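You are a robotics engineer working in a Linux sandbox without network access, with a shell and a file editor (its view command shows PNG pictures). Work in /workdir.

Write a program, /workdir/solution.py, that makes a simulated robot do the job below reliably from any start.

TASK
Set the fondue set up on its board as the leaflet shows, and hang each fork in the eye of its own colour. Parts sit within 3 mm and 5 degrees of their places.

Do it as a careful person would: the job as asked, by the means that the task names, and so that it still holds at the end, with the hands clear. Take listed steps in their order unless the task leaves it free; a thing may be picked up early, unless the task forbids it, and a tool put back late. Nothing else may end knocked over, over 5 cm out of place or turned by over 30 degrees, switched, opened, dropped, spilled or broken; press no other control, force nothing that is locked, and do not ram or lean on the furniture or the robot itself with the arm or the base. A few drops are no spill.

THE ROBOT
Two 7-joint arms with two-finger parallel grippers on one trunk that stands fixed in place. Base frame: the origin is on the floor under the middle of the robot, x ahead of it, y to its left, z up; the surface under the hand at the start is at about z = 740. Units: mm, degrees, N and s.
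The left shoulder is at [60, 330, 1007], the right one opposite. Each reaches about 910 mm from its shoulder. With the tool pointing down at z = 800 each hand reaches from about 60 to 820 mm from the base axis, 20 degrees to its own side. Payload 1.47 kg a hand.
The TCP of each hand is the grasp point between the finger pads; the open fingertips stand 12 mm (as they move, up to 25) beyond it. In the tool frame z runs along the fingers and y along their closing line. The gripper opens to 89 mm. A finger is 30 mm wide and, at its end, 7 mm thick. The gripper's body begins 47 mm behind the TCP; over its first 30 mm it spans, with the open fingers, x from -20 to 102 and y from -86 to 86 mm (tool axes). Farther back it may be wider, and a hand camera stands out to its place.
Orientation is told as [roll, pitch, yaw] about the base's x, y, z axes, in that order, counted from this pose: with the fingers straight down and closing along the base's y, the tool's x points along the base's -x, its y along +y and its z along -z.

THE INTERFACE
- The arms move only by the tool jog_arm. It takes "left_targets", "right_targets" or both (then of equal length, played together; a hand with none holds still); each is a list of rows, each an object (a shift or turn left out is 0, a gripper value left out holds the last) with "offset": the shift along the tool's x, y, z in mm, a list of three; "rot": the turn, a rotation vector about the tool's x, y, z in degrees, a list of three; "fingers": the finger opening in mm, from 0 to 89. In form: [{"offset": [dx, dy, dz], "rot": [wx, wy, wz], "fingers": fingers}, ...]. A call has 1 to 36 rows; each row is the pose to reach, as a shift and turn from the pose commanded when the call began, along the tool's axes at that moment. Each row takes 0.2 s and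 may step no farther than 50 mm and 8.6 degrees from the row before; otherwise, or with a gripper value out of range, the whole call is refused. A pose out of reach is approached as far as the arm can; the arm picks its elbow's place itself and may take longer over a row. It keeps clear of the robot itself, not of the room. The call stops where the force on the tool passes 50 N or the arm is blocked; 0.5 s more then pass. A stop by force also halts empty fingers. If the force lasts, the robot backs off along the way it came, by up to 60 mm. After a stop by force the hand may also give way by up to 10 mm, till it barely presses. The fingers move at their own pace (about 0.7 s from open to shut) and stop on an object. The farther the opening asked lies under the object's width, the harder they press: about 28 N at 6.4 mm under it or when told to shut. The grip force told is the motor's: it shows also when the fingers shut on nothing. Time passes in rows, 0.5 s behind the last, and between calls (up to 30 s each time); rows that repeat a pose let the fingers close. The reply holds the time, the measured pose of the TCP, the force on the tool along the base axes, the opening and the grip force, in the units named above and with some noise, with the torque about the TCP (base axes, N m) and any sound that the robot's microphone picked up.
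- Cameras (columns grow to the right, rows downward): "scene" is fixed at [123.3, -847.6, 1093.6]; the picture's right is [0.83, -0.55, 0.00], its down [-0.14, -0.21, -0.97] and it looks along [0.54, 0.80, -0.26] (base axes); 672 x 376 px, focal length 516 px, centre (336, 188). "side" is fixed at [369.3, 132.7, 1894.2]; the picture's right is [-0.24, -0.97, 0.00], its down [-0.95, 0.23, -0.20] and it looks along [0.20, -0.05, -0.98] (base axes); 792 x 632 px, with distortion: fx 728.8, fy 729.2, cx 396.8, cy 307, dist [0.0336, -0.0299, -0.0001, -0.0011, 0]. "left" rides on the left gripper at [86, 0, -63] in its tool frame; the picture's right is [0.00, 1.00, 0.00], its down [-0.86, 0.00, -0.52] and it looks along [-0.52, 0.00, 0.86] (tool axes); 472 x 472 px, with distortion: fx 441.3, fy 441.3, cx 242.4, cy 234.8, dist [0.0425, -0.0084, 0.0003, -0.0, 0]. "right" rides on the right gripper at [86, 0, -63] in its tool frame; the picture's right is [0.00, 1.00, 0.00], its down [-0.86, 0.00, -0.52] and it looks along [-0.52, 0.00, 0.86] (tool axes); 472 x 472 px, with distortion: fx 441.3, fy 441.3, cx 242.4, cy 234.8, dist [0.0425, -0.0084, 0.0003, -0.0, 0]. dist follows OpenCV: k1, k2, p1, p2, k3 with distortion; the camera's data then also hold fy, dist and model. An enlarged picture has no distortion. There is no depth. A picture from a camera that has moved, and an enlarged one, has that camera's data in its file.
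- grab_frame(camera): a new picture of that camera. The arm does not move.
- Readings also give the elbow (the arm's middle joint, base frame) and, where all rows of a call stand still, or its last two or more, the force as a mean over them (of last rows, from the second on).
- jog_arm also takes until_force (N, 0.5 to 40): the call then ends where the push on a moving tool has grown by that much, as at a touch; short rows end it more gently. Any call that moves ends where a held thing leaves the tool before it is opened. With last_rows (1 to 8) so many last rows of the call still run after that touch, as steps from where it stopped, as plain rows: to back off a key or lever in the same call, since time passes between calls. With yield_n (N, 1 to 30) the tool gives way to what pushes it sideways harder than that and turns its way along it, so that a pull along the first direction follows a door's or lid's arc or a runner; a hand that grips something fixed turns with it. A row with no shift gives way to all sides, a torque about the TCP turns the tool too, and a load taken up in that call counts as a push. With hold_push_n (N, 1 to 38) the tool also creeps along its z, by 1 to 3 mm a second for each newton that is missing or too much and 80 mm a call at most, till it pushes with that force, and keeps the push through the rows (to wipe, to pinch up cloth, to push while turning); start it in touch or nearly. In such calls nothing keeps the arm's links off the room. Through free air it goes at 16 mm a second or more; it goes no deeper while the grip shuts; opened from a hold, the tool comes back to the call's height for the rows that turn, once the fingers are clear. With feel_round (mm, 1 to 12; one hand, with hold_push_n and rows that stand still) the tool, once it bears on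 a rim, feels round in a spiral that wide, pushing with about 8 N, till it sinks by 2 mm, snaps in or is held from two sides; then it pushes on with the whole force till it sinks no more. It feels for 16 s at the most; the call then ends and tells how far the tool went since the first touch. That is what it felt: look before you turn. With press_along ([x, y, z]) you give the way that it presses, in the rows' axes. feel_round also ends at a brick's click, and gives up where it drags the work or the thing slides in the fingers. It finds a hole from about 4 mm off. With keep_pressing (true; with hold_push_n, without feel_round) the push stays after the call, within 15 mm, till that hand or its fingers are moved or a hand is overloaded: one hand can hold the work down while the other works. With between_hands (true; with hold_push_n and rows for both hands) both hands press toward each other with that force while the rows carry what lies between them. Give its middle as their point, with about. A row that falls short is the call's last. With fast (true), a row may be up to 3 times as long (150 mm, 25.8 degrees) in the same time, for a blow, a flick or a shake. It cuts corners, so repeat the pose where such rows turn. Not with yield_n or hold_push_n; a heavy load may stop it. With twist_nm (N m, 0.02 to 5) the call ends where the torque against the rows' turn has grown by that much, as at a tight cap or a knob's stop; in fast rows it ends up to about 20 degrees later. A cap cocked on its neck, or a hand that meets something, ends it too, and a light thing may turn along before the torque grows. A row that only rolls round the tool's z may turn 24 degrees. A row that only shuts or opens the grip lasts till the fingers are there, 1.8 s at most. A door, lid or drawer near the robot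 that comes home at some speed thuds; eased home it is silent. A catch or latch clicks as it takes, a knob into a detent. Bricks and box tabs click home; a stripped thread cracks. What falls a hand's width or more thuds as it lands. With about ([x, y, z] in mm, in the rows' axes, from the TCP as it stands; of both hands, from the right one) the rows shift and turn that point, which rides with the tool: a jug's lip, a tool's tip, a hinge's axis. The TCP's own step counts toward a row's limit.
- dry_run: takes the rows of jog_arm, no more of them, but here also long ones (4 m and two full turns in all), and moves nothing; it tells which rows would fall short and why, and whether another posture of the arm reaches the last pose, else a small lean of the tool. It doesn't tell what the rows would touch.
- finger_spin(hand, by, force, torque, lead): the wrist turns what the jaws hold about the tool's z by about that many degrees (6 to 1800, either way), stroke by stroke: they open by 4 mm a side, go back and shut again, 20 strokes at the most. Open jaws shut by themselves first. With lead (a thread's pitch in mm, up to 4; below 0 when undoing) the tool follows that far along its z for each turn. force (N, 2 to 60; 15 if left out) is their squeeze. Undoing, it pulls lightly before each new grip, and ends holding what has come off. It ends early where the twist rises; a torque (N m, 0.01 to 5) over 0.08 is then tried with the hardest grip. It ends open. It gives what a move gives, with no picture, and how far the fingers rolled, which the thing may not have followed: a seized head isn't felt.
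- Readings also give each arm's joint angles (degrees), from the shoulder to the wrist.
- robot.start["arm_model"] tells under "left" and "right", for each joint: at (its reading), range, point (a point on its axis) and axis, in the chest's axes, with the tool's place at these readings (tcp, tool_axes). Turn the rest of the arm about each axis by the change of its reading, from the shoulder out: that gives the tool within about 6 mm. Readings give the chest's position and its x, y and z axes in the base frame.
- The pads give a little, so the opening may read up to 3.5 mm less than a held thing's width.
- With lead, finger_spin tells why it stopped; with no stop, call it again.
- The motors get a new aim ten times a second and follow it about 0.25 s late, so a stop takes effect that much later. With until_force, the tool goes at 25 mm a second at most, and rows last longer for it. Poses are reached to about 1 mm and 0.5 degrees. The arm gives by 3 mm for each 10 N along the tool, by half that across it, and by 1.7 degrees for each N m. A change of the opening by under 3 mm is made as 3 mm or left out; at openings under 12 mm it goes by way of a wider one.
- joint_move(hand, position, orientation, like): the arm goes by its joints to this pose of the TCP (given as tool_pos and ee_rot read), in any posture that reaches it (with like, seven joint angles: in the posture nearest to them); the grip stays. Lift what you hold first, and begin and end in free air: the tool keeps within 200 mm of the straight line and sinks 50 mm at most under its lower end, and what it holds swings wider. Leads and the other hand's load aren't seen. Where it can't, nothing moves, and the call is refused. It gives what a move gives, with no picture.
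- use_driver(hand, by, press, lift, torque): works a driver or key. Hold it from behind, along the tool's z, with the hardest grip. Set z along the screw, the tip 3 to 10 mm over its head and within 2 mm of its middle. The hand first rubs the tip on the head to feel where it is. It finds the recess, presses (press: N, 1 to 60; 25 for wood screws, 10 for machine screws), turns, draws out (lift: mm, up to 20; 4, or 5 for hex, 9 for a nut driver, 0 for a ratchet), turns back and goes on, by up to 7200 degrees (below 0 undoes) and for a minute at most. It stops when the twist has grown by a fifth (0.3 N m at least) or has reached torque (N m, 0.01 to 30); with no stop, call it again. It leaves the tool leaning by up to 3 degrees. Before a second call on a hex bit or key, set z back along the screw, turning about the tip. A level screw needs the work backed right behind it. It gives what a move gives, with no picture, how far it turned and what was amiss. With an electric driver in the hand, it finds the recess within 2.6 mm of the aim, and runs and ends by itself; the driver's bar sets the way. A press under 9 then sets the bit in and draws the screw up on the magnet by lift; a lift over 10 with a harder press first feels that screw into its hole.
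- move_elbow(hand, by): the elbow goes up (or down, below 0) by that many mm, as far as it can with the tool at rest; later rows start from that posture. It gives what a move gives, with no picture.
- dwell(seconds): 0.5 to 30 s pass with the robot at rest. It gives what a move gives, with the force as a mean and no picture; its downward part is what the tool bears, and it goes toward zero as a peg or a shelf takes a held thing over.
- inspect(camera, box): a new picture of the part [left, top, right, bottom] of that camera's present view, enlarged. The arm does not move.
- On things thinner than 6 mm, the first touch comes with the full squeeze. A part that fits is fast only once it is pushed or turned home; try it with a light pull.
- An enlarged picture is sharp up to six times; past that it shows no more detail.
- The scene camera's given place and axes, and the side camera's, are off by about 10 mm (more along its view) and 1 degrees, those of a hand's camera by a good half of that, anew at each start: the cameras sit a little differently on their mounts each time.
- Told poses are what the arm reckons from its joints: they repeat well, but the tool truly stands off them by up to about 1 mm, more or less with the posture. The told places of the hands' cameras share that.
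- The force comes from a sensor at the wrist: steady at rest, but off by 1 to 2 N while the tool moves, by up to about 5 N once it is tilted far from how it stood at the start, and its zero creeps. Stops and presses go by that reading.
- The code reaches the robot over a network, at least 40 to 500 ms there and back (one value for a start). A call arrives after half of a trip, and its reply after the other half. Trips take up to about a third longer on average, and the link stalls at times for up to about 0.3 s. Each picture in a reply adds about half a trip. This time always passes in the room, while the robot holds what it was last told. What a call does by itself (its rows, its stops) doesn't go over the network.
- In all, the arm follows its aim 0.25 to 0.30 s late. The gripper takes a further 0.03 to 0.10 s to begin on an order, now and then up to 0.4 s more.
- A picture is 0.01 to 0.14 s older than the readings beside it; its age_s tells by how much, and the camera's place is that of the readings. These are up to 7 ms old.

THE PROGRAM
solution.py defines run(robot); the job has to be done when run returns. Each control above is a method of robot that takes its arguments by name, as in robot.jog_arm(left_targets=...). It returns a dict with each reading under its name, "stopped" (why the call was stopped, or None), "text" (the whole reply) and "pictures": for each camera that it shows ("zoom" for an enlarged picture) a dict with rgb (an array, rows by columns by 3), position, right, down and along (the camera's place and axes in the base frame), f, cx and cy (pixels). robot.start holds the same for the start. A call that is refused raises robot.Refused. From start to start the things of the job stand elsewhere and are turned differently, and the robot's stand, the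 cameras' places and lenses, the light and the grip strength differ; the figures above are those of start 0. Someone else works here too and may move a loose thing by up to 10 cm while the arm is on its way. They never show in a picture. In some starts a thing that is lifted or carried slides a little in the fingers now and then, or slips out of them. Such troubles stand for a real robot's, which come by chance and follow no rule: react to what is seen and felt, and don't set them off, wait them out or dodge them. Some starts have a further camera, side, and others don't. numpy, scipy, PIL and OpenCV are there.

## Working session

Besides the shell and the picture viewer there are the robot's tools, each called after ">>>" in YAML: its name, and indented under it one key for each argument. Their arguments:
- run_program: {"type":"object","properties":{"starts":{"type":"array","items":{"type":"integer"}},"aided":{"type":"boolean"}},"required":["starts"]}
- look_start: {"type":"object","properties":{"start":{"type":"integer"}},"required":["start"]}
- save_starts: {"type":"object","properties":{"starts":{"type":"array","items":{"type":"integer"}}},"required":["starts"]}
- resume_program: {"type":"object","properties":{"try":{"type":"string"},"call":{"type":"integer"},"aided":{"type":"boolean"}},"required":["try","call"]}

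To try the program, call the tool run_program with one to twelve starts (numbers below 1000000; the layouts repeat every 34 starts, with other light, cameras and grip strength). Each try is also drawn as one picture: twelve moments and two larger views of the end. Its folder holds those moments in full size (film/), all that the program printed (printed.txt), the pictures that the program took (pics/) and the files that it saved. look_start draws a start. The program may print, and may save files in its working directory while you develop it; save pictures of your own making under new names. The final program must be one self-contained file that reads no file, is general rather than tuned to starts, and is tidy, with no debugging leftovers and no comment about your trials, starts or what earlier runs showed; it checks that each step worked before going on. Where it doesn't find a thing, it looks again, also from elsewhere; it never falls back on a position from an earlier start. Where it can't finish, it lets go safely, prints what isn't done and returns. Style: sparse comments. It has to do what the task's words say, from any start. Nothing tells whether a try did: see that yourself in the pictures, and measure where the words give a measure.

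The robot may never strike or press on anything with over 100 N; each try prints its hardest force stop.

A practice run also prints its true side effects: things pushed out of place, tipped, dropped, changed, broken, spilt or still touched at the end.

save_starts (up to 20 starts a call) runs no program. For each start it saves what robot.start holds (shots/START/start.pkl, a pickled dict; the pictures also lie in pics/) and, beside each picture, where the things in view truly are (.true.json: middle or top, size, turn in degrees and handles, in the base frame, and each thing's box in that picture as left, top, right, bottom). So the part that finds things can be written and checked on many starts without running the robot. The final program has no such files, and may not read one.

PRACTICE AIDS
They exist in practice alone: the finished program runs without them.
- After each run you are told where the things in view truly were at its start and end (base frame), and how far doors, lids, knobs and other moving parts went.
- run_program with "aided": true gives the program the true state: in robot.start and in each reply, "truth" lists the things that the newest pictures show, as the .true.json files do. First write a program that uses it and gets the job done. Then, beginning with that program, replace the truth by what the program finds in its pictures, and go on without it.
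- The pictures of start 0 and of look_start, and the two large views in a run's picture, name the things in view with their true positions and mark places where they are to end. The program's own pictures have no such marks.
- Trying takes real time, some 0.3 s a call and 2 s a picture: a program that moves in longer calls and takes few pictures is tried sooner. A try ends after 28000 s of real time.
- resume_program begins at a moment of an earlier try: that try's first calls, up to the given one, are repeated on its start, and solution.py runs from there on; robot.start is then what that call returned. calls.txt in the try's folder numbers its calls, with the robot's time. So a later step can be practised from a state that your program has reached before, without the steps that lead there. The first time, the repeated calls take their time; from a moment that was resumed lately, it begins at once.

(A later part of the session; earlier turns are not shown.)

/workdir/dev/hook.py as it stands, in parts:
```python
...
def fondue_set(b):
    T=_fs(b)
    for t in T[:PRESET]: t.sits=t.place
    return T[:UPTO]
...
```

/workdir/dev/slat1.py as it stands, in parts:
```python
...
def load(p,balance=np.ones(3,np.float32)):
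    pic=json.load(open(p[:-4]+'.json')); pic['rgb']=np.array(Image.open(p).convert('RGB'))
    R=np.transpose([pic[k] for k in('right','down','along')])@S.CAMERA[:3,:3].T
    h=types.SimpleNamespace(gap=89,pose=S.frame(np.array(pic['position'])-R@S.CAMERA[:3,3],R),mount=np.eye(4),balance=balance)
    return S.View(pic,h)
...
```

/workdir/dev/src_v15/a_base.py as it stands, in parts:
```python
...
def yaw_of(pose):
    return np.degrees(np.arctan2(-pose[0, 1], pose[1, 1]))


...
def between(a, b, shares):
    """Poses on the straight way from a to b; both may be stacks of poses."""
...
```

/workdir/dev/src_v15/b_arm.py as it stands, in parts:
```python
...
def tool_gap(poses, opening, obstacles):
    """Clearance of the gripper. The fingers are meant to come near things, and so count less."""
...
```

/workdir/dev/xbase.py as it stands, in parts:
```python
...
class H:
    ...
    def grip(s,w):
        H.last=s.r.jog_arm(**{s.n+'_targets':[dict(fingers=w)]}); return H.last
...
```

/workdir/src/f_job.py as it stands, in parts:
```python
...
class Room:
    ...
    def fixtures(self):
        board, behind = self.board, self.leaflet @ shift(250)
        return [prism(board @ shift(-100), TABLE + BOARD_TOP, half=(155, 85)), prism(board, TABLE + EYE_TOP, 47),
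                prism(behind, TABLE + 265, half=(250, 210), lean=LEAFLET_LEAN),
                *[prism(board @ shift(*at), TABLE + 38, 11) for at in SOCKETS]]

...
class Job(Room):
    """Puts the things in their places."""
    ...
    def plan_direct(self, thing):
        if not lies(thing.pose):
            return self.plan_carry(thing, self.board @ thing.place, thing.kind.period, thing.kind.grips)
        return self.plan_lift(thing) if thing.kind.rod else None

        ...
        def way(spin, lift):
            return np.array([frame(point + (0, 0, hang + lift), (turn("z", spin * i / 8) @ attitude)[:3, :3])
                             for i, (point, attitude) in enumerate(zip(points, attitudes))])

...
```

>>> run_program:
  starts: [33,0,5,9,17,21,27,31]
  aided: true

```text
start 33: the program ran to its end; ended at 229 s after 115 calls; force stops 0; side effects: none; picture: runs/059_start33/film.png
truly, at the start (base frame, mm): fondue board middle [671.0, 44.0, 812.0], turned -93.0 degrees; stove leg middle [741.0, -190.0, 785.0], turned -90.0 degrees; stove leg middle [741.0, -230.0, 785.0], turned -90.0 degrees; stove leg middle [741.0, -270.0, 785.0], turned -90.0 degrees; burner bowl middle [512.0, 179.0, 753.0], turned -60.0 degrees; fuel tin middle [437.0, -253.0, 756.0], turned -127.0 degrees; burner cover middle [464.0, -26.0, 747.0], turned 69.0 degrees; burner snuffer middle [649.0, -411.0, 752.0], turned 4.0 degrees; stove ring middle [528.0, 337.0, 756.0], turned -89.0 degrees; fondue pot middle [704.0, 521.0, 775.0], turned -105.0 degrees; splash guard middle [756.0, 324.0, 753.0], turned -84.0 degrees; red fondue fork middle [590.0, -277.0, 761.0], turned -82.0 degrees; yellow fondue fork middle [577.0, -176.0, 761.0], turned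 -82.0 degrees; green fondue fork middle [599.0, -345.0, 761.0], turned -82.0 degrees; blue fondue fork middle [586.0, -244.0, 761.0], turned -82.0 degrees; white fondue fork middle [581.0, -210.0, 761.0], turned -82.0 degrees
truly, at the end (base frame, mm): fondue board middle [671.0, 44.0, 812.0], turned -93.0 degrees; stove leg middle [735.0, 102.0, 800.0], turned -79.0 degrees; stove leg middle [741.0, -230.0, 785.0], turned -90.0 degrees; stove leg middle [741.0, -270.0, 785.0], turned -90.0 degrees; burner bowl middle [512.0, 179.0, 753.0], turned -60.0 degrees; fuel tin middle [437.0, -253.0, 756.0], turned -127.0 degrees; burner cover middle [464.0, -26.0, 747.0], turned 69.0 degrees; burner snuffer middle [649.0, -411.0, 752.0], turned 4.0 degrees; stove ring middle [528.0, 337.0, 756.0], turned -89.0 degrees; fondue pot middle [704.0, 521.0, 775.0], turned -105.0 degrees; splash guard middle [756.0, 324.0, 753.0], turned -84.0 degrees; red fondue fork middle [590.0, -277.0, 761.0], turned -82.0 degrees; yellow fondue fork middle [577.0, -176.0, 761.0], turned -82.0 degrees; green fondue fork middle [599.0, -345.0, 761.0], turned -82.0 degrees; blue fondue fork middle [586.0, -244.0, 761.0], turned -82.0 degrees; white fondue fork middle [581.0, -210.0, 761.0], turned -82.0 degrees
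[60]   slat [522.3 335.6] -90
[75] DROP leg 1 [ 657. -184.  770.] -135
[76]   SETBACK look leg_1 in transfer: forced drop 
[93]   found leg 1 loose rel [290.4 -64.7 -20. ] lean 0.0 yaw 92.8 err[-0.5 -0.2 -0. ] 
[113] done leg 1 None
Not done: burner bowl, fuel tin, burner cover, snuffer, leg 2, leg 3, stove ring, pot, splash guard, green fork, yellow fork, blue fork, red fork, white fork, purple fork
rss 318 time 229

start 0: the program ran to its end; ended at 231 s after 112 calls; force stops 0; side effects: none; picture: runs/059_start0/film.png
truly, at the start (base frame, mm): fondue board middle [680.0, -10.0, 812.0], turned -87.0 degrees; stove leg middle [733.0, -222.0, 785.0], turned -72.0 degrees; stove leg middle [745.0, -260.0, 785.0], turned -72.0 degrees; stove leg middle [757.0, -298.0, 785.0], turned -72.0 degrees; burner bowl middle [453.0, 136.0, 753.0], turned -83.0 degrees; fuel tin middle [519.0, -90.0, 756.0], turned 99.0 degrees; burner cover middle [447.0, 3.0, 747.0], turned -14.0 degrees; burner snuffer middle [751.0, -472.0, 752.0], turned 34.0 degrees; stove ring middle [484.0, 261.0, 756.0], turned -94.0 degrees; fondue pot middle [589.0, 451.0, 775.0], turned -74.0 degrees; splash guard middle [694.0, 250.0, 753.0], turned -104.0 degrees; red fondue fork middle [531.0, -314.0, 761.0], turned -93.0 degrees; yellow fondue fork middle [537.0, -213.0, 761.0], turned -93.0 degrees; green fondue fork middle [528.0, -382.0, 761.0], turned -93.0 degrees; blue fondue fork middle [533.0, -280.0, 761.0], turned -93.0 degrees; white fondue fork middle [535.0, -247.0, 761.0], turned -93.0 degrees
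truly, at the end (base frame, mm): fondue board middle [680.0, -10.0, 812.0], turned -87.0 degrees; stove leg middle [739.0, 55.0, 800.0], turned -42.0 degrees; stove leg middle [745.0, -260.0, 785.0], turned -72.0 degrees; stove leg middle [757.0, -298.0, 785.0], turned -72.0 degrees; burner bowl middle [453.0, 136.0, 753.0], turned -83.0 degrees; fuel tin middle [519.0, -90.0, 756.0], turned 99.0 degrees; burner cover middle [447.0, 3.0, 747.0], turned -14.0 degrees; burner snuffer middle [751.0, -472.0, 752.0], turned 34.0 degrees; stove ring middle [484.0, 261.0, 756.0], turned -94.0 degrees; fondue pot middle [589.0, 451.0, 775.0], turned -74.0 degrees; splash guard middle [694.0, 250.0, 753.0], turned -104.0 degrees; red fondue fork middle [531.0, -314.0, 761.0], turned -93.0 degrees; yellow fondue fork middle [537.0, -213.0, 761.0], turned -93.0 degrees; green fondue fork middle [528.0, -382.0, 761.0], turned -93.0 degrees; blue fondue fork middle [533.0, -280.0, 761.0], turned -93.0 degrees; white fondue fork middle [535.0, -247.0, 761.0], turned -93.0 degrees
[60]   slat [478.  260.2] -94
[74] DROP leg 1 [ 611. -269.  748.] -135
[75]   SETBACK look leg_1 in transfer: forced drop 
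[88]   found leg 1 loose rel [ 315.8 -143.1  -20. ] lean 0.0 yaw 87.0 err[ 0.1  0.4 -0. ] 
[110] done leg 1 None
Not done: burner bowl, fuel tin, burner cover, snuffer, leg 2, leg 3, stove ring, pot, splash guard, green fork, yellow fork, blue fork, red fork, white fork, purple fork
rss 321 time 231

start 5: the program ran to its end; ended at 624 s after 364 calls; force stops 0; side effects: none; picture: runs/059_start5/film.png
truly, at the start (base frame, mm): fondue board middle [579.0, -56.0, 812.0], turned -92.0 degrees; stove leg middle [614.0, -295.0, 785.0], turned -71.0 degrees; stove leg middle [627.0, -333.0, 785.0], turned -71.0 degrees; stove leg middle [640.0, -371.0, 785.0], turned -71.0 degrees; burner bowl middle [396.0, 28.0, 753.0], turned 110.0 degrees; fuel tin middle [398.0, -79.0, 756.0], turned -44.0 degrees; burner cover middle [377.0, -168.0, 747.0], turned -23.0 degrees; burner snuffer middle [389.0, -548.0, 752.0], turned 157.0 degrees; stove ring middle [377.0, 219.0, 756.0], turned -103.0 degrees; fondue pot middle [554.0, 392.0, 775.0], turned 0.0 degrees; splash guard middle [549.0, 197.0, 753.0], turned -101.0 degrees; red fondue fork middle [405.0, -364.0, 761.0], turned -93.0 degrees; yellow fondue fork middle [410.0, -262.0, 761.0], turned -93.0 degrees; green fondue fork middle [401.0, -432.0, 761.0], turned -93.0 degrees; blue fondue fork middle [407.0, -330.0, 761.0], turned -93.0 degrees; white fondue fork middle [408.0, -296.0, 761.0], turned -93.0 degrees
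truly, at the end (base frame, mm): fondue board middle [579.0, -56.0, 812.0], turned -92.0 degrees; stove leg middle [418.0, -315.0, 785.0], turned -71.0 degrees; stove leg middle [627.0, -333.0, 785.0], turned -71.0 degrees; stove leg middle [640.0, -371.0, 785.0], turned -71.0 degrees; burner bowl middle [396.0, 28.0, 753.0], turned 110.0 degrees; fuel tin middle [398.0, -79.0, 756.0], turned -44.0 degrees; burner cover middle [377.0, -168.0, 747.0], turned -23.0 degrees; burner snuffer middle [389.0, -548.0, 752.0], turned 157.0 degrees; stove ring middle [377.0, 219.0, 756.0], turned -103.0 degrees; fondue pot middle [554.0, 392.0, 775.0], turned 0.0 degrees; splash guard middle [549.0, 197.0, 753.0], turned -101.0 degrees; red fondue fork middle [405.0, -364.0, 761.0], turned -93.0 degrees; yellow fondue fork middle [410.0, -262.0, 761.0], turned -93.0 degrees; green fondue fork middle [401.0, -432.0, 761.0], turned -93.0 degrees; blue fondue fork middle [407.0, -330.0, 761.0], turned -93.0 degrees; white fondue fork middle [408.0, -296.0, 761.0], turned -93.0 degrees
[60]   slat [370.6 222.2] 79
[74] DROP leg 1 [ 419. -314.  774.] -70
[75]   SETBACK look leg_1 in transfer: forced drop 
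[150]   found leg 1 loose rel [195.7 -13.4 157.4] lean 126.8 yaw -9.4 err[ -5.3 140.4 172.4] 
[156]   SETBACK look leg_1 in confirm: it is not as it was 0.12/0.37
[363] FAILED leg 1 cap
Not done: burner bowl, fuel tin, burner cover, snuffer, leg 1, leg 2, leg 3, stove ring, pot, splash guard, green fork, yellow fork, blue fork, red fork, white fork, purple fork
rss 378 time 624

start 9: the program ran to its end; ended at 346 s after 186 calls; force stops 0; side effects: none; picture: runs/059_start9/film.png
truly, at the start (base frame, mm): fondue board middle [646.0, -11.0, 812.0], turned -92.0 degrees; stove leg middle [738.0, -238.0, 785.0], turned -92.0 degrees; stove leg middle [736.0, -278.0, 785.0], turned -92.0 degrees; stove leg middle [735.0, -318.0, 785.0], turned -92.0 degrees; burner bowl middle [497.0, 100.0, 753.0], turned 159.0 degrees; fuel tin middle [512.0, -105.0, 756.0], turned -98.0 degrees; burner cover middle [427.0, -103.0, 747.0], turned 157.0 degrees; burner snuffer middle [607.0, -467.0, 752.0], turned 34.0 degrees; stove ring middle [510.0, 244.0, 756.0], turned -79.0 degrees; fondue pot middle [706.0, 444.0, 775.0], turned 101.0 degrees; splash guard middle [733.0, 261.0, 753.0], turned -83.0 degrees; red fondue fork middle [499.0, -324.0, 761.0], turned -80.0 degrees; yellow fondue fork middle [481.0, -223.0, 761.0], turned -80.0 degrees; green fondue fork middle [511.0, -391.0, 761.0], turned -80.0 degrees; blue fondue fork middle [493.0, -290.0, 761.0], turned -80.0 degrees; white fondue fork middle [487.0, -257.0, 761.0], turned -80.0 degrees
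truly, at the end (base frame, mm): fondue board middle [708.0, 205.0, 812.0], turned -98.0 degrees; stove leg middle [778.0, 258.0, 800.0], turned -52.0 degrees; stove leg middle [736.0, -278.0, 785.0], turned -92.0 degrees; stove leg middle [735.0, -318.0, 785.0], turned -92.0 degrees; burner bowl middle [497.0, 100.0, 753.0], turned 159.0 degrees; fuel tin middle [512.0, -105.0, 756.0], turned -98.0 degrees; burner cover middle [427.0, -103.0, 747.0], turned 157.0 degrees; burner snuffer middle [607.0, -467.0, 752.0], turned 34.0 degrees; stove ring middle [510.0, 244.0, 756.0], turned -79.0 degrees; fondue pot middle [684.0, 514.0, 775.0], turned 112.0 degrees; splash guard middle [748.0, 425.0, 753.0], turned -58.0 degrees; red fondue fork middle [499.0, -324.0, 761.0], turned -80.0 degrees; yellow fondue fork middle [481.0, -223.0, 761.0], turned -80.0 degrees; green fondue fork middle [511.0, -391.0, 761.0], turned -80.0 degrees; blue fondue fork middle [493.0, -290.0, 761.0], turned -80.0 degrees; white fondue fork middle [487.0, -257.0, 761.0], turned -80.0 degrees
[59]   slat [503.9 242.6] -79
[74] DROP leg 1 [ 596. -255.  748.] -165
[75]   SETBACK look leg_1 in transfer: forced drop 
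[89]   found leg 1 loose rel [ 307.8 -101.5  -20. ] lean 0.0 yaw 107.1 err[ 0.  -0.6 -0. ] 
[102]   SETBACK sight leg_1 in sight: the board has been moved 0.65/0.96 0.65/0.96 0.10/1.00
[109]   set down leg 1 [ 596.  -255.5  740. ] lean 0
[138]   found leg 1 loose rel [ 532.6 -109.3  -20. ] lean 0.0 yaw 84.8 err[-0.6 -0.7 -0. ] 
[184] done leg 1 None
Not done: burner bowl, fuel tin, burner cover, snuffer, leg 2, leg 3, stove ring, pot, splash guard, green fork, yellow fork, blue fork, red fork, white fork, purple fork
rss 322 time 346

start 17: the program ran to its end; ended at 751 s after 382 calls; force stops 0; side effects: none; picture: runs/059_start17/film.png
truly, at the start (base frame, mm): fondue board middle [579.0, 37.0, 812.0], turned -90.0 degrees; stove leg middle [671.0, -190.0, 785.0], turned -96.0 degrees; stove leg middle [667.0, -230.0, 785.0], turned -96.0 degrees; stove leg middle [663.0, -270.0, 785.0], turned -96.0 degrees; burner bowl middle [338.0, 103.0, 753.0], turned -71.0 degrees; fuel tin middle [447.0, 136.0, 756.0], turned -169.0 degrees; burner cover middle [434.0, 42.0, 747.0], turned 112.0 degrees; burner snuffer middle [505.0, -437.0, 752.0], turned -87.0 degrees; stove ring middle [405.0, 274.0, 756.0], turned -89.0 degrees; fondue pot middle [671.0, 535.0, 775.0], turned 97.0 degrees; splash guard middle [592.0, 291.0, 753.0], turned -89.0 degrees; red fondue fork middle [443.0, -279.0, 761.0], turned -83.0 degrees; yellow fondue fork middle [430.0, -178.0, 761.0], turned -83.0 degrees; green fondue fork middle [451.0, -346.0, 761.0], turned -83.0 degrees; blue fondue fork middle [438.0, -245.0, 761.0], turned -83.0 degrees; white fondue fork middle [434.0, -211.0, 761.0], turned -83.0 degrees
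truly, at the end (base frame, mm): fondue board middle [579.0, 37.0, 812.0], turned -90.0 degrees; stove leg middle [420.0, -211.0, 768.0], turned -137.0 degrees; stove leg middle [667.0, -230.0, 785.0], turned -96.0 degrees; stove leg middle [663.0, -270.0, 785.0], turned -96.0 degrees; burner bowl middle [338.0, 103.0, 753.0], turned -71.0 degrees; fuel tin middle [447.0, 136.0, 756.0], turned -169.0 degrees; burner cover middle [434.0, 42.0, 747.0], turned 112.0 degrees; burner snuffer middle [505.0, -437.0, 752.0], turned -87.0 degrees; stove ring middle [405.0, 274.0, 756.0], turned -89.0 degrees; fondue pot middle [671.0, 535.0, 775.0], turned 97.0 degrees; splash guard middle [592.0, 291.0, 753.0], turned -89.0 degrees; red fondue fork middle [443.0, -279.0, 761.0], turned -83.0 degrees; yellow fondue fork middle [430.0, -177.0, 761.0], turned -83.0 degrees; green fondue fork middle [451.0, -346.0, 761.0], turned -83.0 degrees; blue fondue fork middle [438.0, -246.0, 761.0], turned -83.0 degrees; white fondue fork middle [430.0, -210.0, 761.0], turned -86.0 degrees
[60]   slat [400. 275.] -88
[74] DROP leg 1 [ 448. -228.  774.] -70
[75]   SETBACK look leg_1 in transfer: forced drop 
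[321]   found leg 1 loose rel [177.2  27.9 -14. ] lean 90.0 yaw 0.4 err[  2.4 152.8   1. ] 
[321]   RESCUE None
[321]   SETBACK find leg_1 in transfer: no hand can take it to its place 
[380] FAILED leg 1 cap
Not done: burner bowl, fuel tin, burner cover, snuffer, leg 1, leg 2, leg 3, stove ring, pot, splash guard, green fork, yellow fork, blue fork, red fork, white fork, purple fork
rss 319 time 751

start 21: the program ran to its end; ended at 631 s after 369 calls; force stops 0; side effects: none; picture: runs/059_start21/film.png
truly, at the start (base frame, mm): fondue board middle [525.0, -57.0, 812.0], turned -85.0 degrees; stove leg middle [662.0, -286.0, 785.0], turned -85.0 degrees; stove leg middle [665.0, -325.0, 785.0], turned -85.0 degrees; stove leg middle [669.0, -365.0, 785.0], turned -85.0 degrees; burner bowl middle [351.0, 89.0, 753.0], turned -2.0 degrees; fuel tin middle [320.0, -307.0, 756.0], turned 128.0 degrees; burner cover middle [369.0, -143.0, 747.0], turned -100.0 degrees; burner snuffer middle [710.0, -482.0, 752.0], turned 102.0 degrees; stove ring middle [419.0, 208.0, 756.0], turned -91.0 degrees; fondue pot middle [561.0, 395.0, 775.0], turned -59.0 degrees; splash guard middle [581.0, 192.0, 753.0], turned -89.0 degrees; red fondue fork middle [466.0, -416.0, 761.0], turned -92.0 degrees; yellow fondue fork middle [469.0, -315.0, 761.0], turned -92.0 degrees; green fondue fork middle [463.0, -484.0, 761.0], turned -92.0 degrees; blue fondue fork middle [467.0, -382.0, 761.0], turned -92.0 degrees; white fondue fork middle [468.0, -349.0, 761.0], turned -92.0 degrees
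truly, at the end (base frame, mm): fondue board middle [525.0, -57.0, 812.0], turned -85.0 degrees; stove leg middle [488.0, -364.0, 761.0], turned 78.0 degrees; stove leg middle [665.0, -325.0, 785.0], turned -85.0 degrees; stove leg middle [669.0, -365.0, 785.0], turned -85.0 degrees; burner bowl middle [351.0, 89.0, 753.0], turned -2.0 degrees; fuel tin middle [320.0, -307.0, 756.0], turned 128.0 degrees; burner cover middle [369.0, -143.0, 747.0], turned -100.0 degrees; burner snuffer middle [710.0, -482.0, 752.0], turned 102.0 degrees; stove ring middle [419.0, 208.0, 756.0], turned -91.0 degrees; fondue pot middle [561.0, 395.0, 775.0], turned -59.0 degrees; splash guard middle [581.0, 192.0, 753.0], turned -89.0 degrees; red fondue fork middle [466.0, -416.0, 761.0], turned -92.0 degrees; yellow fondue fork middle [469.0, -315.0, 761.0], turned -92.0 degrees; green fondue fork middle [463.0, -484.0, 761.0], turned -92.0 degrees; blue fondue fork middle [467.0, -382.0, 761.0], turned -92.0 degrees; white fondue fork middle [469.0, -349.0, 761.0], turned -91.0 degrees
[60]   slat [405.7 227.2] -89
[74] DROP leg 1 [ 479. -400.  774.] -70
[75]   SETBACK look leg_1 in transfer: forced drop 
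[354]   SETBACK find leg_1 in find: it is not to be seen 0.19/0.67 0.23/0.55 0.32/1.00 0.37/1.00 0.32/1.00 0.37/1.00
[367] FAILED leg 1 cap
Not done: burner bowl, fuel tin, burner cover, snuffer, leg 1, leg 2, leg 3, stove ring, pot, splash guard, green fork, yellow fork, blue fork, red fork, white fork, purple fork
rss 328 time 631

start 27: the program ran to its end; ended at 283 s after 132 calls; force stops 0; side effects: none; picture: runs/059_start27/film.png
truly, at the start (base frame, mm): fondue board middle [631.0, -9.0, 812.0], turned -93.0 degrees; stove leg middle [760.0, -239.0, 785.0], turned -88.0 degrees; stove leg middle [762.0, -279.0, 785.0], turned -88.0 degrees; stove leg middle [764.0, -319.0, 785.0], turned -88.0 degrees; burner bowl middle [420.0, -3.0, 753.0], turned 117.0 degrees; fuel tin middle [466.0, 97.0, 756.0], turned -69.0 degrees; burner cover middle [452.0, -164.0, 747.0], turned 8.0 degrees; burner snuffer middle [767.0, -519.0, 752.0], turned -77.0 degrees; stove ring middle [508.0, 257.0, 756.0], turned -87.0 degrees; fondue pot middle [689.0, 466.0, 775.0], turned 149.0 degrees; splash guard middle [724.0, 258.0, 753.0], turned -93.0 degrees; red fondue fork middle [593.0, -333.0, 761.0], turned -88.0 degrees; yellow fondue fork middle [590.0, -231.0, 761.0], turned -88.0 degrees; green fondue fork middle [595.0, -401.0, 761.0], turned -88.0 degrees; blue fondue fork middle [592.0, -299.0, 761.0], turned -88.0 degrees; white fondue fork middle [591.0, -265.0, 761.0], turned -88.0 degrees
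truly, at the end (base frame, mm): fondue board middle [631.0, -9.0, 812.0], turned -93.0 degrees; stove leg middle [616.0, -173.0, 746.0], turned 90.0 degrees; stove leg middle [762.0, -279.0, 785.0], turned -88.0 degrees; stove leg middle [764.0, -319.0, 785.0], turned -88.0 degrees; burner bowl middle [420.0, -3.0, 753.0], turned 117.0 degrees; fuel tin middle [466.0, 97.0, 756.0], turned -69.0 degrees; burner cover middle [452.0, -164.0, 747.0], turned 8.0 degrees; burner snuffer middle [767.0, -519.0, 752.0], turned -77.0 degrees; stove ring middle [508.0, 257.0, 756.0], turned -87.0 degrees; fondue pot middle [689.0, 466.0, 775.0], turned 149.0 degrees; splash guard middle [724.0, 258.0, 753.0], turned -93.0 degrees; red fondue fork middle [593.0, -333.0, 761.0], turned -88.0 degrees; yellow fondue fork middle [590.0, -230.0, 761.0], turned -88.0 degrees; green fondue fork middle [595.0, -401.0, 761.0], turned -88.0 degrees; blue fondue fork middle [592.0, -299.0, 761.0], turned -88.0 degrees; white fondue fork middle [591.0, -265.0, 761.0], turned -88.0 degrees
[59]   slat [496.8 255.6] -85
[74] DROP leg 1 [ 602. -248.  774.] -70
[75]   SETBACK look leg_1 in transfer: forced drop 
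[89]   found leg 1 loose rel [ 231.7 -107.4  -14. ] lean 90.0 yaw -86.1 err[-41.6  -3.7   8. ] 
[89]   RESCUE None
[89]   SETBACK find leg_1 in transfer: no hand can take it to its place 
[102]   found leg 1 loose rel [ 229.1 -103.   -17.2] lean 90.9 yaw -86.6 err[-37.1  -1.3   4.8] 
[102]   RESCUE None
[102]   SETBACK find leg_1 in transfer: no hand can take it to its place 
[115]   found leg 1 loose rel [ 229.2 -102.9  -17.7] lean 90.7 yaw -86.5 err[-37.   -1.3   4.3] 
[115]   RESCUE None
[115]   SETBACK find leg_1 in transfer: no hand can take it to its place 
[128]   found leg 1 loose rel [ 229.3 -103.3  -17.6] lean 90.6 yaw -86.5 err[-37.4  -1.4   4.4] 
[128]   RESCUE None
[128]   SETBACK find leg_1 in transfer: no hand can take it to its place 
[129] FAILED leg 1 no hand can take it to its place
Not done: burner bowl, fuel tin, burner cover, snuffer, leg 1, leg 2, leg 3, stove ring, pot, splash guard, green fork, yellow fork, blue fork, red fork, white fork, purple fork
rss 336 time 283

start 31: the program ran to its end; ended at 789 s after 383 calls; force stops 0; side effects: none; picture: runs/059_start31/film.png
truly, at the start (base frame, mm): fondue board middle [667.0, 39.0, 812.0], turned -87.0 degrees; stove leg middle [708.0, -215.0, 785.0], turned -95.0 degrees; stove leg middle [705.0, -254.0, 785.0], turned -95.0 degrees; stove leg middle [701.0, -294.0, 785.0], turned -95.0 degrees; burner bowl middle [454.0, 48.0, 753.0], turned -6.0 degrees; fuel tin middle [477.0, 143.0, 756.0], turned -20.0 degrees; burner cover middle [494.0, -69.0, 747.0], turned -105.0 degrees; burner snuffer middle [734.0, -373.0, 752.0], turned -60.0 degrees; stove ring middle [508.0, 292.0, 756.0], turned -78.0 degrees; fondue pot middle [707.0, 518.0, 775.0],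 turned 142.0 degrees; splash guard middle [699.0, 294.0, 753.0], turned -90.0 degrees; red fondue fork middle [517.0, -275.0, 761.0], turned -79.0 degrees; yellow fondue fork middle [499.0, -175.0, 761.0], turned -79.0 degrees; green fondue fork middle [530.0, -342.0, 761.0], turned -79.0 degrees; blue fondue fork middle [511.0, -242.0, 761.0], turned -79.0 degrees; white fondue fork middle [505.0, -209.0, 761.0], turned -79.0 degrees
truly, at the end (base frame, mm): fondue board middle [691.0, -9.0, 812.0], turned -87.0 degrees; stove leg middle [514.0, -192.0, 785.0], turned -91.0 degrees; stove leg middle [705.0, -254.0, 785.0], turned -95.0 degrees; stove leg middle [701.0, -294.0, 785.0], turned -95.0 degrees; burner bowl middle [454.0, 48.0, 753.0], turned -6.0 degrees; fuel tin middle [477.0, 143.0, 756.0], turned -20.0 degrees; burner cover middle [494.0, -69.0, 747.0], turned -105.0 degrees; burner snuffer middle [734.0, -373.0, 752.0], turned -60.0 degrees; stove ring middle [508.0, 292.0, 756.0], turned -78.0 degrees; fondue pot middle [707.0, 518.0, 775.0], turned 142.0 degrees; splash guard middle [699.0, 294.0, 753.0], turned -90.0 degrees; red fondue fork middle [517.0, -275.0, 761.0], turned -79.0 degrees; yellow fondue fork middle [499.0, -175.0, 761.0], turned -79.0 degrees; green fondue fork middle [530.0, -342.0, 761.0], turned -79.0 degrees; blue fondue fork middle [511.0, -242.0, 761.0], turned -79.0 degrees; white fondue fork middle [505.0, -209.0, 761.0], turned -79.0 degrees
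[60]   slat [502.3 288.7] -78
[75] DROP leg 1 [ 514. -191.  774.] -70
[76]   SETBACK look leg_1 in transfer: forced drop 
[382] FAILED leg 1 cap
Not done: burner bowl, fuel tin, burner cover, snuffer, leg 1, leg 2, leg 3, stove ring, pot, splash guard, green fork, yellow fork, blue fork, red fork, white fork, purple fork
rss 319 time 789
```

```bash
cd /workdir; sed -n 88,104p runs/059_start9/calls.txt | tr '\n' ';'; grep -n "" runs/059_start9/out.txt | sed -n 8,30p; python - <<'E'
import json,glob,numpy as np
for i in range(34):
    T={}
    for f in glob.glob(f'shots/{i}/pics/*.true.json'):
        d=json.load(open(f)); d=d if isinstance(d,list) else d.get('things') or list(d.values())[0]
        for t in d: T[(t['name'],tuple(np.round(t['centre'][:2])))]=t
    legs=[np.array(t['centre'][:2]) for t in T.values() if t['name']=='stove leg']
    tips=[np.array(t['centre'][:2])+92*np.array([np.cos(np.radians(t['yaw']+90)),np.sin(np.radians(t['yaw']+90))]) for t in T.values() if 'fork' in t['name']]
    print(i,int(min(np.linalg.norm(a-b) for a in legs for b in tips)),end='; ')
E
```

```text
88 183.8 s jog_arm;89 184.1 s grab_frame;90 188.8 s joint_move;91 190.6 s joint_move;92 192.2 s jog_arm;93 193.5 s jog_arm;94 193.7 s grab_frame;95 195.4 s jog_arm;96 195.6 s grab_frame;97 197.2 s jog_arm;98 200.5 s jog_arm;99 201.6 s jog_arm;100 206.8 s jog_arm;101 209.3 s jog_arm;102 209.5 s grab_frame;103 211.6 s dwell;104 216.8 s jog_arm;8:[68 144s]   confirm 0.82/0.68 err[ 0.1 -0.7  0. ]
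9:[71 150s]   picked gap 11.7 force 27.6
10:[74 158s] DROP leg 1 [ 596. -255.  748.] -165
11:[75 159s]   SETBACK look leg_1 in transfer: forced drop 
12:[89 184s]   examine leg 1 3 [ 594. -256.  795.] e0.74 p0.88 lean 0 err[ 0.  -0.6 -0. ] 
13:[89 184s]   found leg 1 loose rel [ 307.8 -101.5  -20. ] lean 0.0 yaw 107.1 err[ 0.  -0.6 -0. ] 
14:[89 184s] leg 1 right tilt 24 margin 30
15:[94 194s]   confirm 0.78/0.50 err[ 0.  -0.5  0. ]
16:[96 195s]   confirm 0.88/0.62 err[-0.  -0.5  0. ]
17:[99 202s]   picked gap 11.7 force 28.4
18:[102 209s]   SETBACK sight leg_1 in sight: the board has been moved 0.65/0.96 0.65/0.96 0.10/1.00
19:[109 228s]   set down leg 1 [ 596.  -255.5  740. ] lean 0
20:[115 240s] board found [694.6 106.5 740. ] -98.3 err[0.6 0.5 0. ] -0.02/1.00 0.75/1.00
21:[138 274s]   examine leg 1 4 [ 591. -251.  795.] e0.65 p0.92 lean 0 err[-0.6 -0.7 -0. ] 
22:[138 274s]   found leg 1 loose rel [ 532.6 -109.3  -20. ] lean 0.0 yaw 84.8 err[-0.6 -0.7 -0. ] 
23:[138 274s] leg 1 left tilt 24 margin 30
24:[161 297s]   confirm 0.80/0.59 err[-0.7 -0.1 -0. ]
25:[163 299s]   confirm 0.77/0.62 err[-0.9 -0.1 -0. ]
26:[166 305s]   picked gap 11.7 force 27.9
27:[169 315s]   sight 0.51/0.92 0.50/0.92 0.69/1.00 held moved [ 0.  -0.   0.3 -0.3 -0.3  0. ]  board [-0.1 -0. ] -0.0 err[-0.2 -0.  -0. ]
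28:[171 317s]   sight 0.46/0.92 0.41/0.97 0.56/1.00 held moved [ 0.  -0.1  0.1 -0.  -0.   0. ]  board [-0.3 -0. ] -0.0 err[-0.4 -0.  -0. ]
29:[173 324s]   lower 0.5 [0.1, 0.4, 0.4]
30:[176 328s]   verify leg 1 False 0.73/1.00 0.67/0.44 0.68/0.47 False 
0 104; 1 74; 2 139; 3 60; 4 59; 5 114; 6 71; 7 61; 8 65; 9 145; 10 110; 11 136; 12 128; 13 72; 14 84; 15 99; 16 78; 17 128; 18 108; 19 60; 20 70; 21 104; 22 52; 23 120; 24 48; 25 66; 26 89; 27 78; 28 105; 29 91; 30 60; 31 86; 32 82; 33 60; 
```

View /workdir/runs/059_start9/film.png

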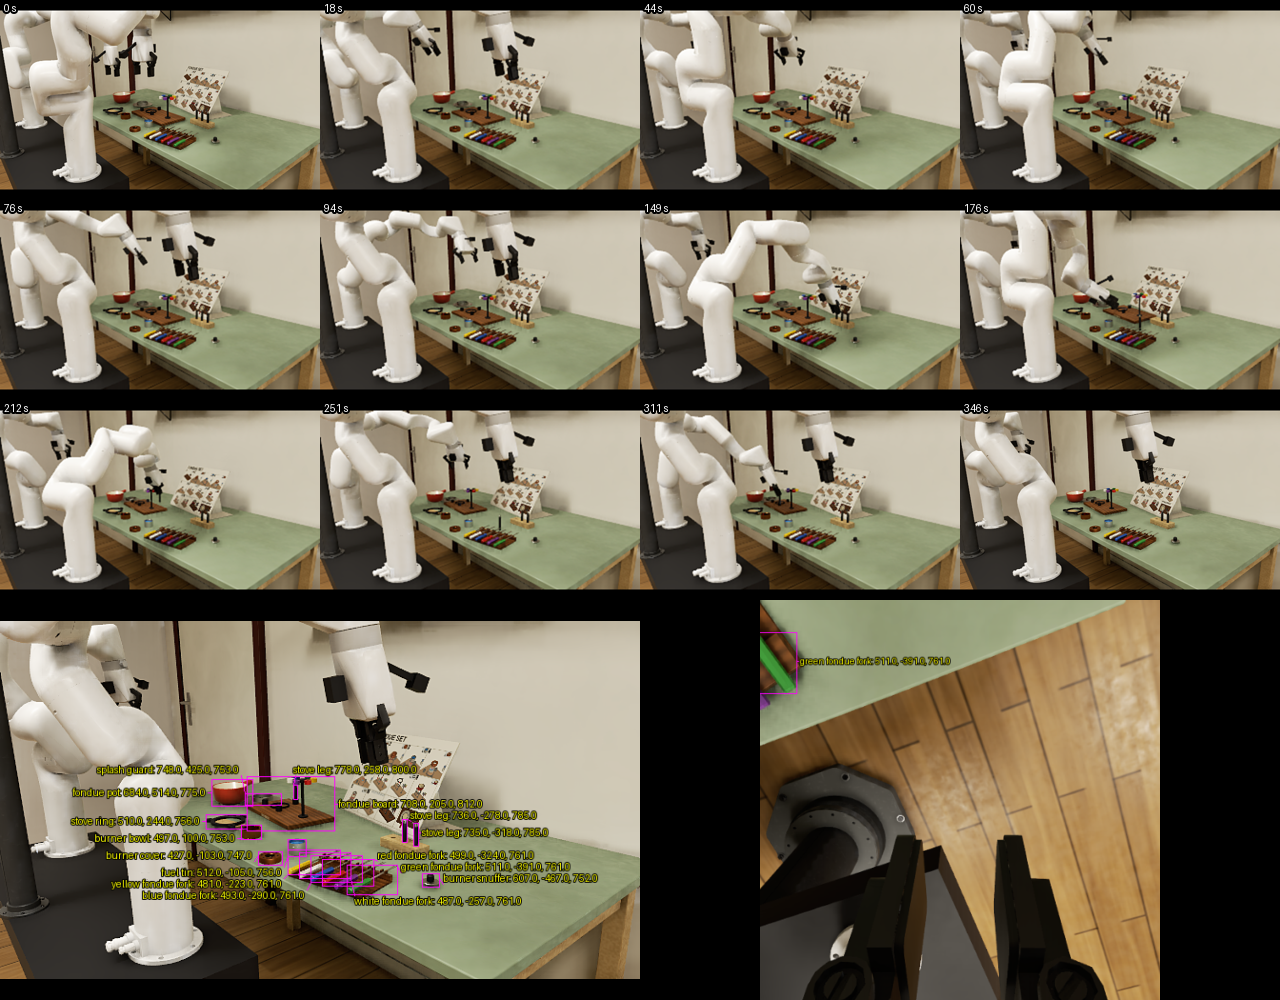

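```bash
cd /workdir; cat dev/span.py; python dev/span.py runs/059_start9 160 212 400; sed -n 74,103p runs/059_start9/calls.txt | tr '\n' ';'; cat runs/059_start9/out.txt | head -12
```

```text
# pictures of a run between two times -> dev/m.png
import sys,glob
from PIL import Image, ImageDraw
r,t0,t1=sys.argv[1],float(sys.argv[2]),float(sys.argv[3])
S=int(sys.argv[4]) if len(sys.argv)>4 else 230
L=[l.split() for l in open(r+'/calls.txt')]
P=[p for p in sorted(glob.glob(r+'/pics/*.png'),key=lambda p:int(p.split('/')[-1].split('_')[0])) if not p.split('/')[-1].startswith('000')]
G=[i for i,l in enumerate(L) if l[3] in('grab_frame','inspect')]
G=G[-len(P):]
sel=[(P[j],L[g][0]+': '+L[g][1]+' s') for j,g in enumerate(G) if t0<=float(L[g][1])<=t1]
C=1400//S
M=Image.new('RGB',(C*S,S*((len(sel)+C-1)//C)))
for i,(p,t) in enumerate(sel):
    im=Image.open(p).convert('RGB').resize((S,S),Image.LANCZOS); ImageDraw.Draw(im).text((4,4),t+' '+p.split('/')[-1],fill='yellow'); M.paste(im,(S*(i%C),S*(i//C)))
M.save('/workdir/dev/m.png'); print(len(sel))
6
74 157.7 s jog_arm;75 159.4 s dwell;76 160.5 s jog_arm;77 163.1 s jog_arm;78 165.1 s joint_move;79 166.6 s jog_arm;80 168.1 s jog_arm;81 168.3 s grab_frame;82 172.1 s joint_move;83 174.3 s joint_move;84 175.8 s jog_arm;85 176.0 s grab_frame;86 179.1 s joint_move;87 182.3 s joint_move;88 183.8 s jog_arm;89 184.1 s grab_frame;90 188.8 s joint_move;91 190.6 s joint_move;92 192.2 s jog_arm;93 193.5 s jog_arm;94 193.7 s grab_frame;95 195.4 s jog_arm;96 195.6 s grab_frame;97 197.2 s jog_arm;98 200.5 s jog_arm;99 201.6 s jog_arm;100 206.8 s jog_arm;101 209.3 s jog_arm;102 209.5 s grab_frame;103 211.6 s dwell;[26 37s] board found [ 647.5 -110.8  740. ] -92.5 err[5.  0.1 0. ] 0.87/1.00 0.78/1.00
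[41 67s] mount right [ 1.8  4.8  0.3 -0.4 -0.2  0. ] err[-1.4 -0.9  0. ] 0.86/1.00 0.89/1.00 0.81/1.00 0.85/1.00 0.88/1.00
[59 100s] mount left [ 0.4  0.3 -2.6  0.1  0.  -0.4] err[-1.1 -0.6  0. ] 0.85/1.00 0.81/1.00 0.77/1.00 0.70/1.00 0.82/1.00 0.84/1.00
[59 100s]   slat [503.9 242.6] -79
[59 100s] brink [np.float64(380.0) leaflet [860.6 -40.4] missing [] 
[59 100s] leg 1 right tilt 24 margin 27
[66 142s]   confirm 0.98/0.59 err[ 0.  -0.7  0. ]
[68 144s]   confirm 0.82/0.68 err[ 0.1 -0.7  0. ]
[71 150s]   picked gap 11.7 force 27.6
[74 158s] DROP leg 1 [ 596. -255.  748.] -165
[75 159s]   SETBACK look leg_1 in transfer: forced drop 
[89 184s]   examine leg 1 3 [ 594. -256.  795.] e0.74 p0.88 lean 0 err[ 0.  -0.6 -0. ] 
```

View /workdir/dev/m.png

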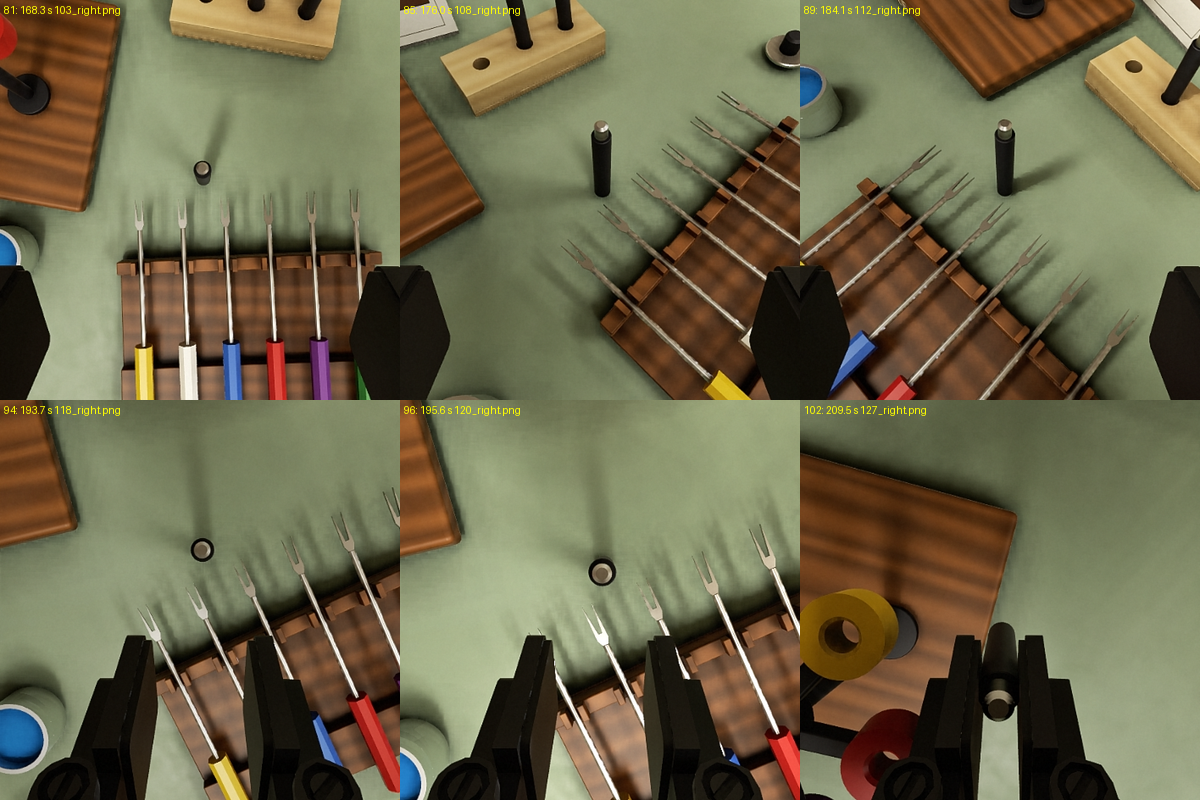

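```bash
cd /workdir; ls -d runs/*_start9 ; ls runs/059_start9 runs/059_start9/film; cat > dev/c9.py <<'E'
import sys,pickle
sys.path.insert(0,'/workdir')
import numpy as np
src=''.join(open('/workdir/src/%s.py'%n).read() for n in 'a_base b_arm c_vision d_shapes e_things f_job'.split())
exec(src)
np.set_printoptions(precision=1,suppress=True,linewidth=190)
L=pickle.load(open('runs/059_start9/log.pkl','rb'))
for e in L:
    b=[t for t in (e['truth'] or []) if t['name']=='fondue board']
    print(e['call'],e['tag'],b and (b[0]['centre'],b[0]['yaw']),end=' | ')
e=[e for e in L if e['call']==89][0]; x=[e for e in L if e['call']==94][0]['extra']
class R: pass
r=R(); r.start=pickle.load(open('shots/9/start.pkl','rb')); r.start.update(e['read'])
J=Job(r); J.board=x['board']; J.leaflet=x['leaflet']; J.surveyed=True; J.brink=380; J.things=fondue_set(J.board)
for t in J.things: t.pose,t.sits=x['things'][t.name]
J.parked={J.hands[0]}
t=J.things[4]; p=J.plan_direct(t); grip,way,end=p.choice
print(); print(p.hand.name,p.margin,np.abs(grip.pose-x['grip']).max())
tools=way@grip.pose
fine=np.concatenate([between(a,b,np.arange(10)/10) for a,b in zip(tools,tools[1:])])
g=tool_gap(fine,12,[J.fixtures()[1]])
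for w,gg in zip(way,g.reshape(8,10).min(1).tolist()+[0]): print(w[:3,3],'%.0f'%yaw_of(w),'%.0f'%gg)
print(J.board[:3,3])
E
python dev/c9.py
```

```text
runs/051_start9
runs/052_start9
runs/059_start9
runs/059_start9:
calls.txt
film
film.png
log.pkl
out.txt
pics
printed.txt
solution.py

runs/059_start9/film:
00_0s.png
01_18s.png
02_44s.png
03_60s.png
04_76s.png
05_94s.png
06_149s.png
07_176s.png
08_212s.png
09_251s.png
10_311s.png
11_346s.png
4 survey ([646.0, -11.0, 812.0], -92.0) | 7 survey ([646.0, -11.0, 812.0], -92.0) | 10 survey ([646.0, -11.0, 812.0], -92.0) | 13 survey ([646.0, -11.0, 812.0], -92.0) | 17 survey ([646.0, -11.0, 812.0], -92.0) | 20 survey ([646.0, -11.0, 812.0], -92.0) | 23 survey ([646.0, -11.0, 812.0], -92.0) | 26 survey ([646.0, -11.0, 812.0], -92.0) | 29 board ([646.0, -11.0, 812.0], -92.0) | 32 board ([646.0, -11.0, 812.0], -92.0) | 35 board ([646.0, -11.0, 812.0], -92.0) | 38 board ([646.0, -11.0, 812.0], -92.0) | 41 board ([646.0, -11.0, 812.0], -92.0) | 47 board ([646.0, -11.0, 812.0], -92.0) | 50 board ([646.0, -11.0, 812.0], -92.0) | 53 board ([646.0, -11.0, 812.0], -92.0) | 56 board ([646.0, -11.0, 812.0], -92.0) | 59 board ([646.0, -11.0, 812.0], -92.0) | 66 look leg_1 ([646.0, -11.0, 812.0], -92.0) | 68 look leg_1 ([646.0, -11.0, 812.0], -92.0) | 81 find leg_1 ([646.0, -11.0, 812.0], -92.0) | 85 examine leg_1 ([720.0, -26.0, 812.0], -92.0) | 89 examine leg_1 ([720.0, -26.0, 812.0], -92.0) | 94 look leg_1 ([720.0, -26.0, 812.0], -92.0) | 96 look leg_1 ([720.0, -26.0, 812.0], -92.0) | 102 sight leg_1 ([708.0, 205.0, 812.0], -98.0) | 115 after leg_1 ([708.0, 205.0, 812.0], -98.0) | 118 after leg_1 ([708.0, 205.0, 812.0], -98.0) | 121 after leg_1 ([708.0, 205.0, 812.0], -98.0) | 124 find leg_1 ([708.0, 205.0, 812.0], -98.0) | 127 examine leg_1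 ([708.0, 205.0, 812.0], -98.0) | 138 examine leg_1 ([708.0, 205.0, 812.0], -98.0) | 161 look leg_1 ([708.0, 205.0, 812.0], -98.0) | 163 look leg_1 ([708.0, 205.0, 812.0], -98.0) | 169 sight leg_1 ([708.0, 205.0, 812.0], -98.0) | 171 hover leg_1 ([708.0, 205.0, 812.0], -98.0) | 176 after leg_1 ([708.0, 205.0, 812.0], -98.0) | 180 examine leg_1 ([708.0, 205.0, 812.0], -98.0) | 184 examine leg_1 ([708.0, 205.0, 812.0], -98.0) | 
right 30.0 2.4299477064775625
[ 596.  -255.6  795. ] 15 65
[ 663.3 -237.5  795. ] 18 45
[ 711.4 -212.3  795. ] 20 44
[ 742.4 -180.7  805. ] 23 54
[ 758.3 -143.4  805. ] 26 57
[ 761.  -101.1  805. ] 29 59
[752.6 -54.7 805. ] 31 59
[734.9  -4.8 805. ] 34 68
[710.   47.9 813. ] 37 0
[ 641.4 -111.5  740. ]
```

```bash
cd /workdir; cat > dev/jumps.py <<'E'
import pickle,glob,numpy as np
n=0
for f in sorted(glob.glob('runs/*/log.pkl')):
    try: L=pickle.load(open(f,'rb'))
    except Exception as ex: continue
    last={}; out=[]; tags=set()
    for e in L:
        if not isinstance(e,dict) or not e.get('truth'): continue
        tags.add(e['tag'].split()[-1])
        for t in e['truth']:
            k=t['name']
            if k=='stove leg': continue
            c=np.array(t['centre'])
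            if k in last:
                c0,e0,y0=last[k]; d=np.linalg.norm(c-c0)
                if 15<d<130 and abs(c[2]-c0[2])<1.5 and abs(t['yaw']-y0)<1.5:
                    p=[np.round(np.linalg.norm(np.array(x['read'][x['hand']+'_tool_pos'])-c0)) if x.get('hand') in('left','right') else None for x in (e0,e)]
                    out.append('%s %dmm t=%.0f-%.0f [%s|%s] %s'%(k,d,e0['read'].get('time_s',0),e['read'].get('time_s',0),e0['tag'],e['tag'],[x and int(x) for x in p]))
            last[k]=(c,e,t['yaw'])
    n+=1
    if out: print(f[5:-8],out)
print(n)
E
python dev/jumps.py
```

```text
011_start3 ['fondue board 68mm t=69-74 [board|board] [203, 203]']
016_start53 ['burner snuffer 59mm t=337-356 [look snuffer|find snuffer] [96, 244]']
016_start55 ['fondue pot 77mm t=529-540 [look pot|find pot] [130, 208]']
024_start75 ['fondue board 67mm t=84-89 [board|board] [224, 226]']
028_start84 ['fondue pot 60mm t=425-428 [look pot|look pot] [227, 136]']
030_start104 ['fondue pot 66mm t=440-457 [look pot|find pot] [108, 188]']
031_start107 ['burner snuffer 54mm t=275-293 [look snuffer|find snuffer] [95, 222]']
032_start112 ['burner bowl 67mm t=124-135 [look burner_bowl|find burner_bowl] [86, 220]']
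039_start134 ['burner snuffer 99mm t=276-293 [look snuffer|find snuffer] [98, 222]']
039_start135 ['stove ring 69mm t=466-468 [trail|trail] [60, 65]']
040_start136 ['stove ring 64mm t=354-356 [trail|trail] [48, 39]', 'stove ring 95mm t=356-359 [trail|trail] [48, 65]']
040_start137 ['splash guard 100mm t=422-424 [look splash_guard|look splash_guard] [175, 86]']
046_start527 ['stove ring 65mm t=561-564 [trail|trail] [58, 57]']
051_start20 ['burner snuffer 73mm t=566-581 [look snuffer|find snuffer] [95, 221]']
052_start9 ['fondue board 85mm t=97-128 [board|look burner_bowl] [231, 200]']
056_start19 ['fondue board 43mm t=104-135 [board|look burner_bowl] [230, 234]']
059_start31 ['fondue board 53mm t=444-452 [find leg_1|examine leg_1] [462, 246]']
059_start9 ['fondue board 75mm t=168-176 [find leg_1|examine leg_1] [312, 239]']
147
```

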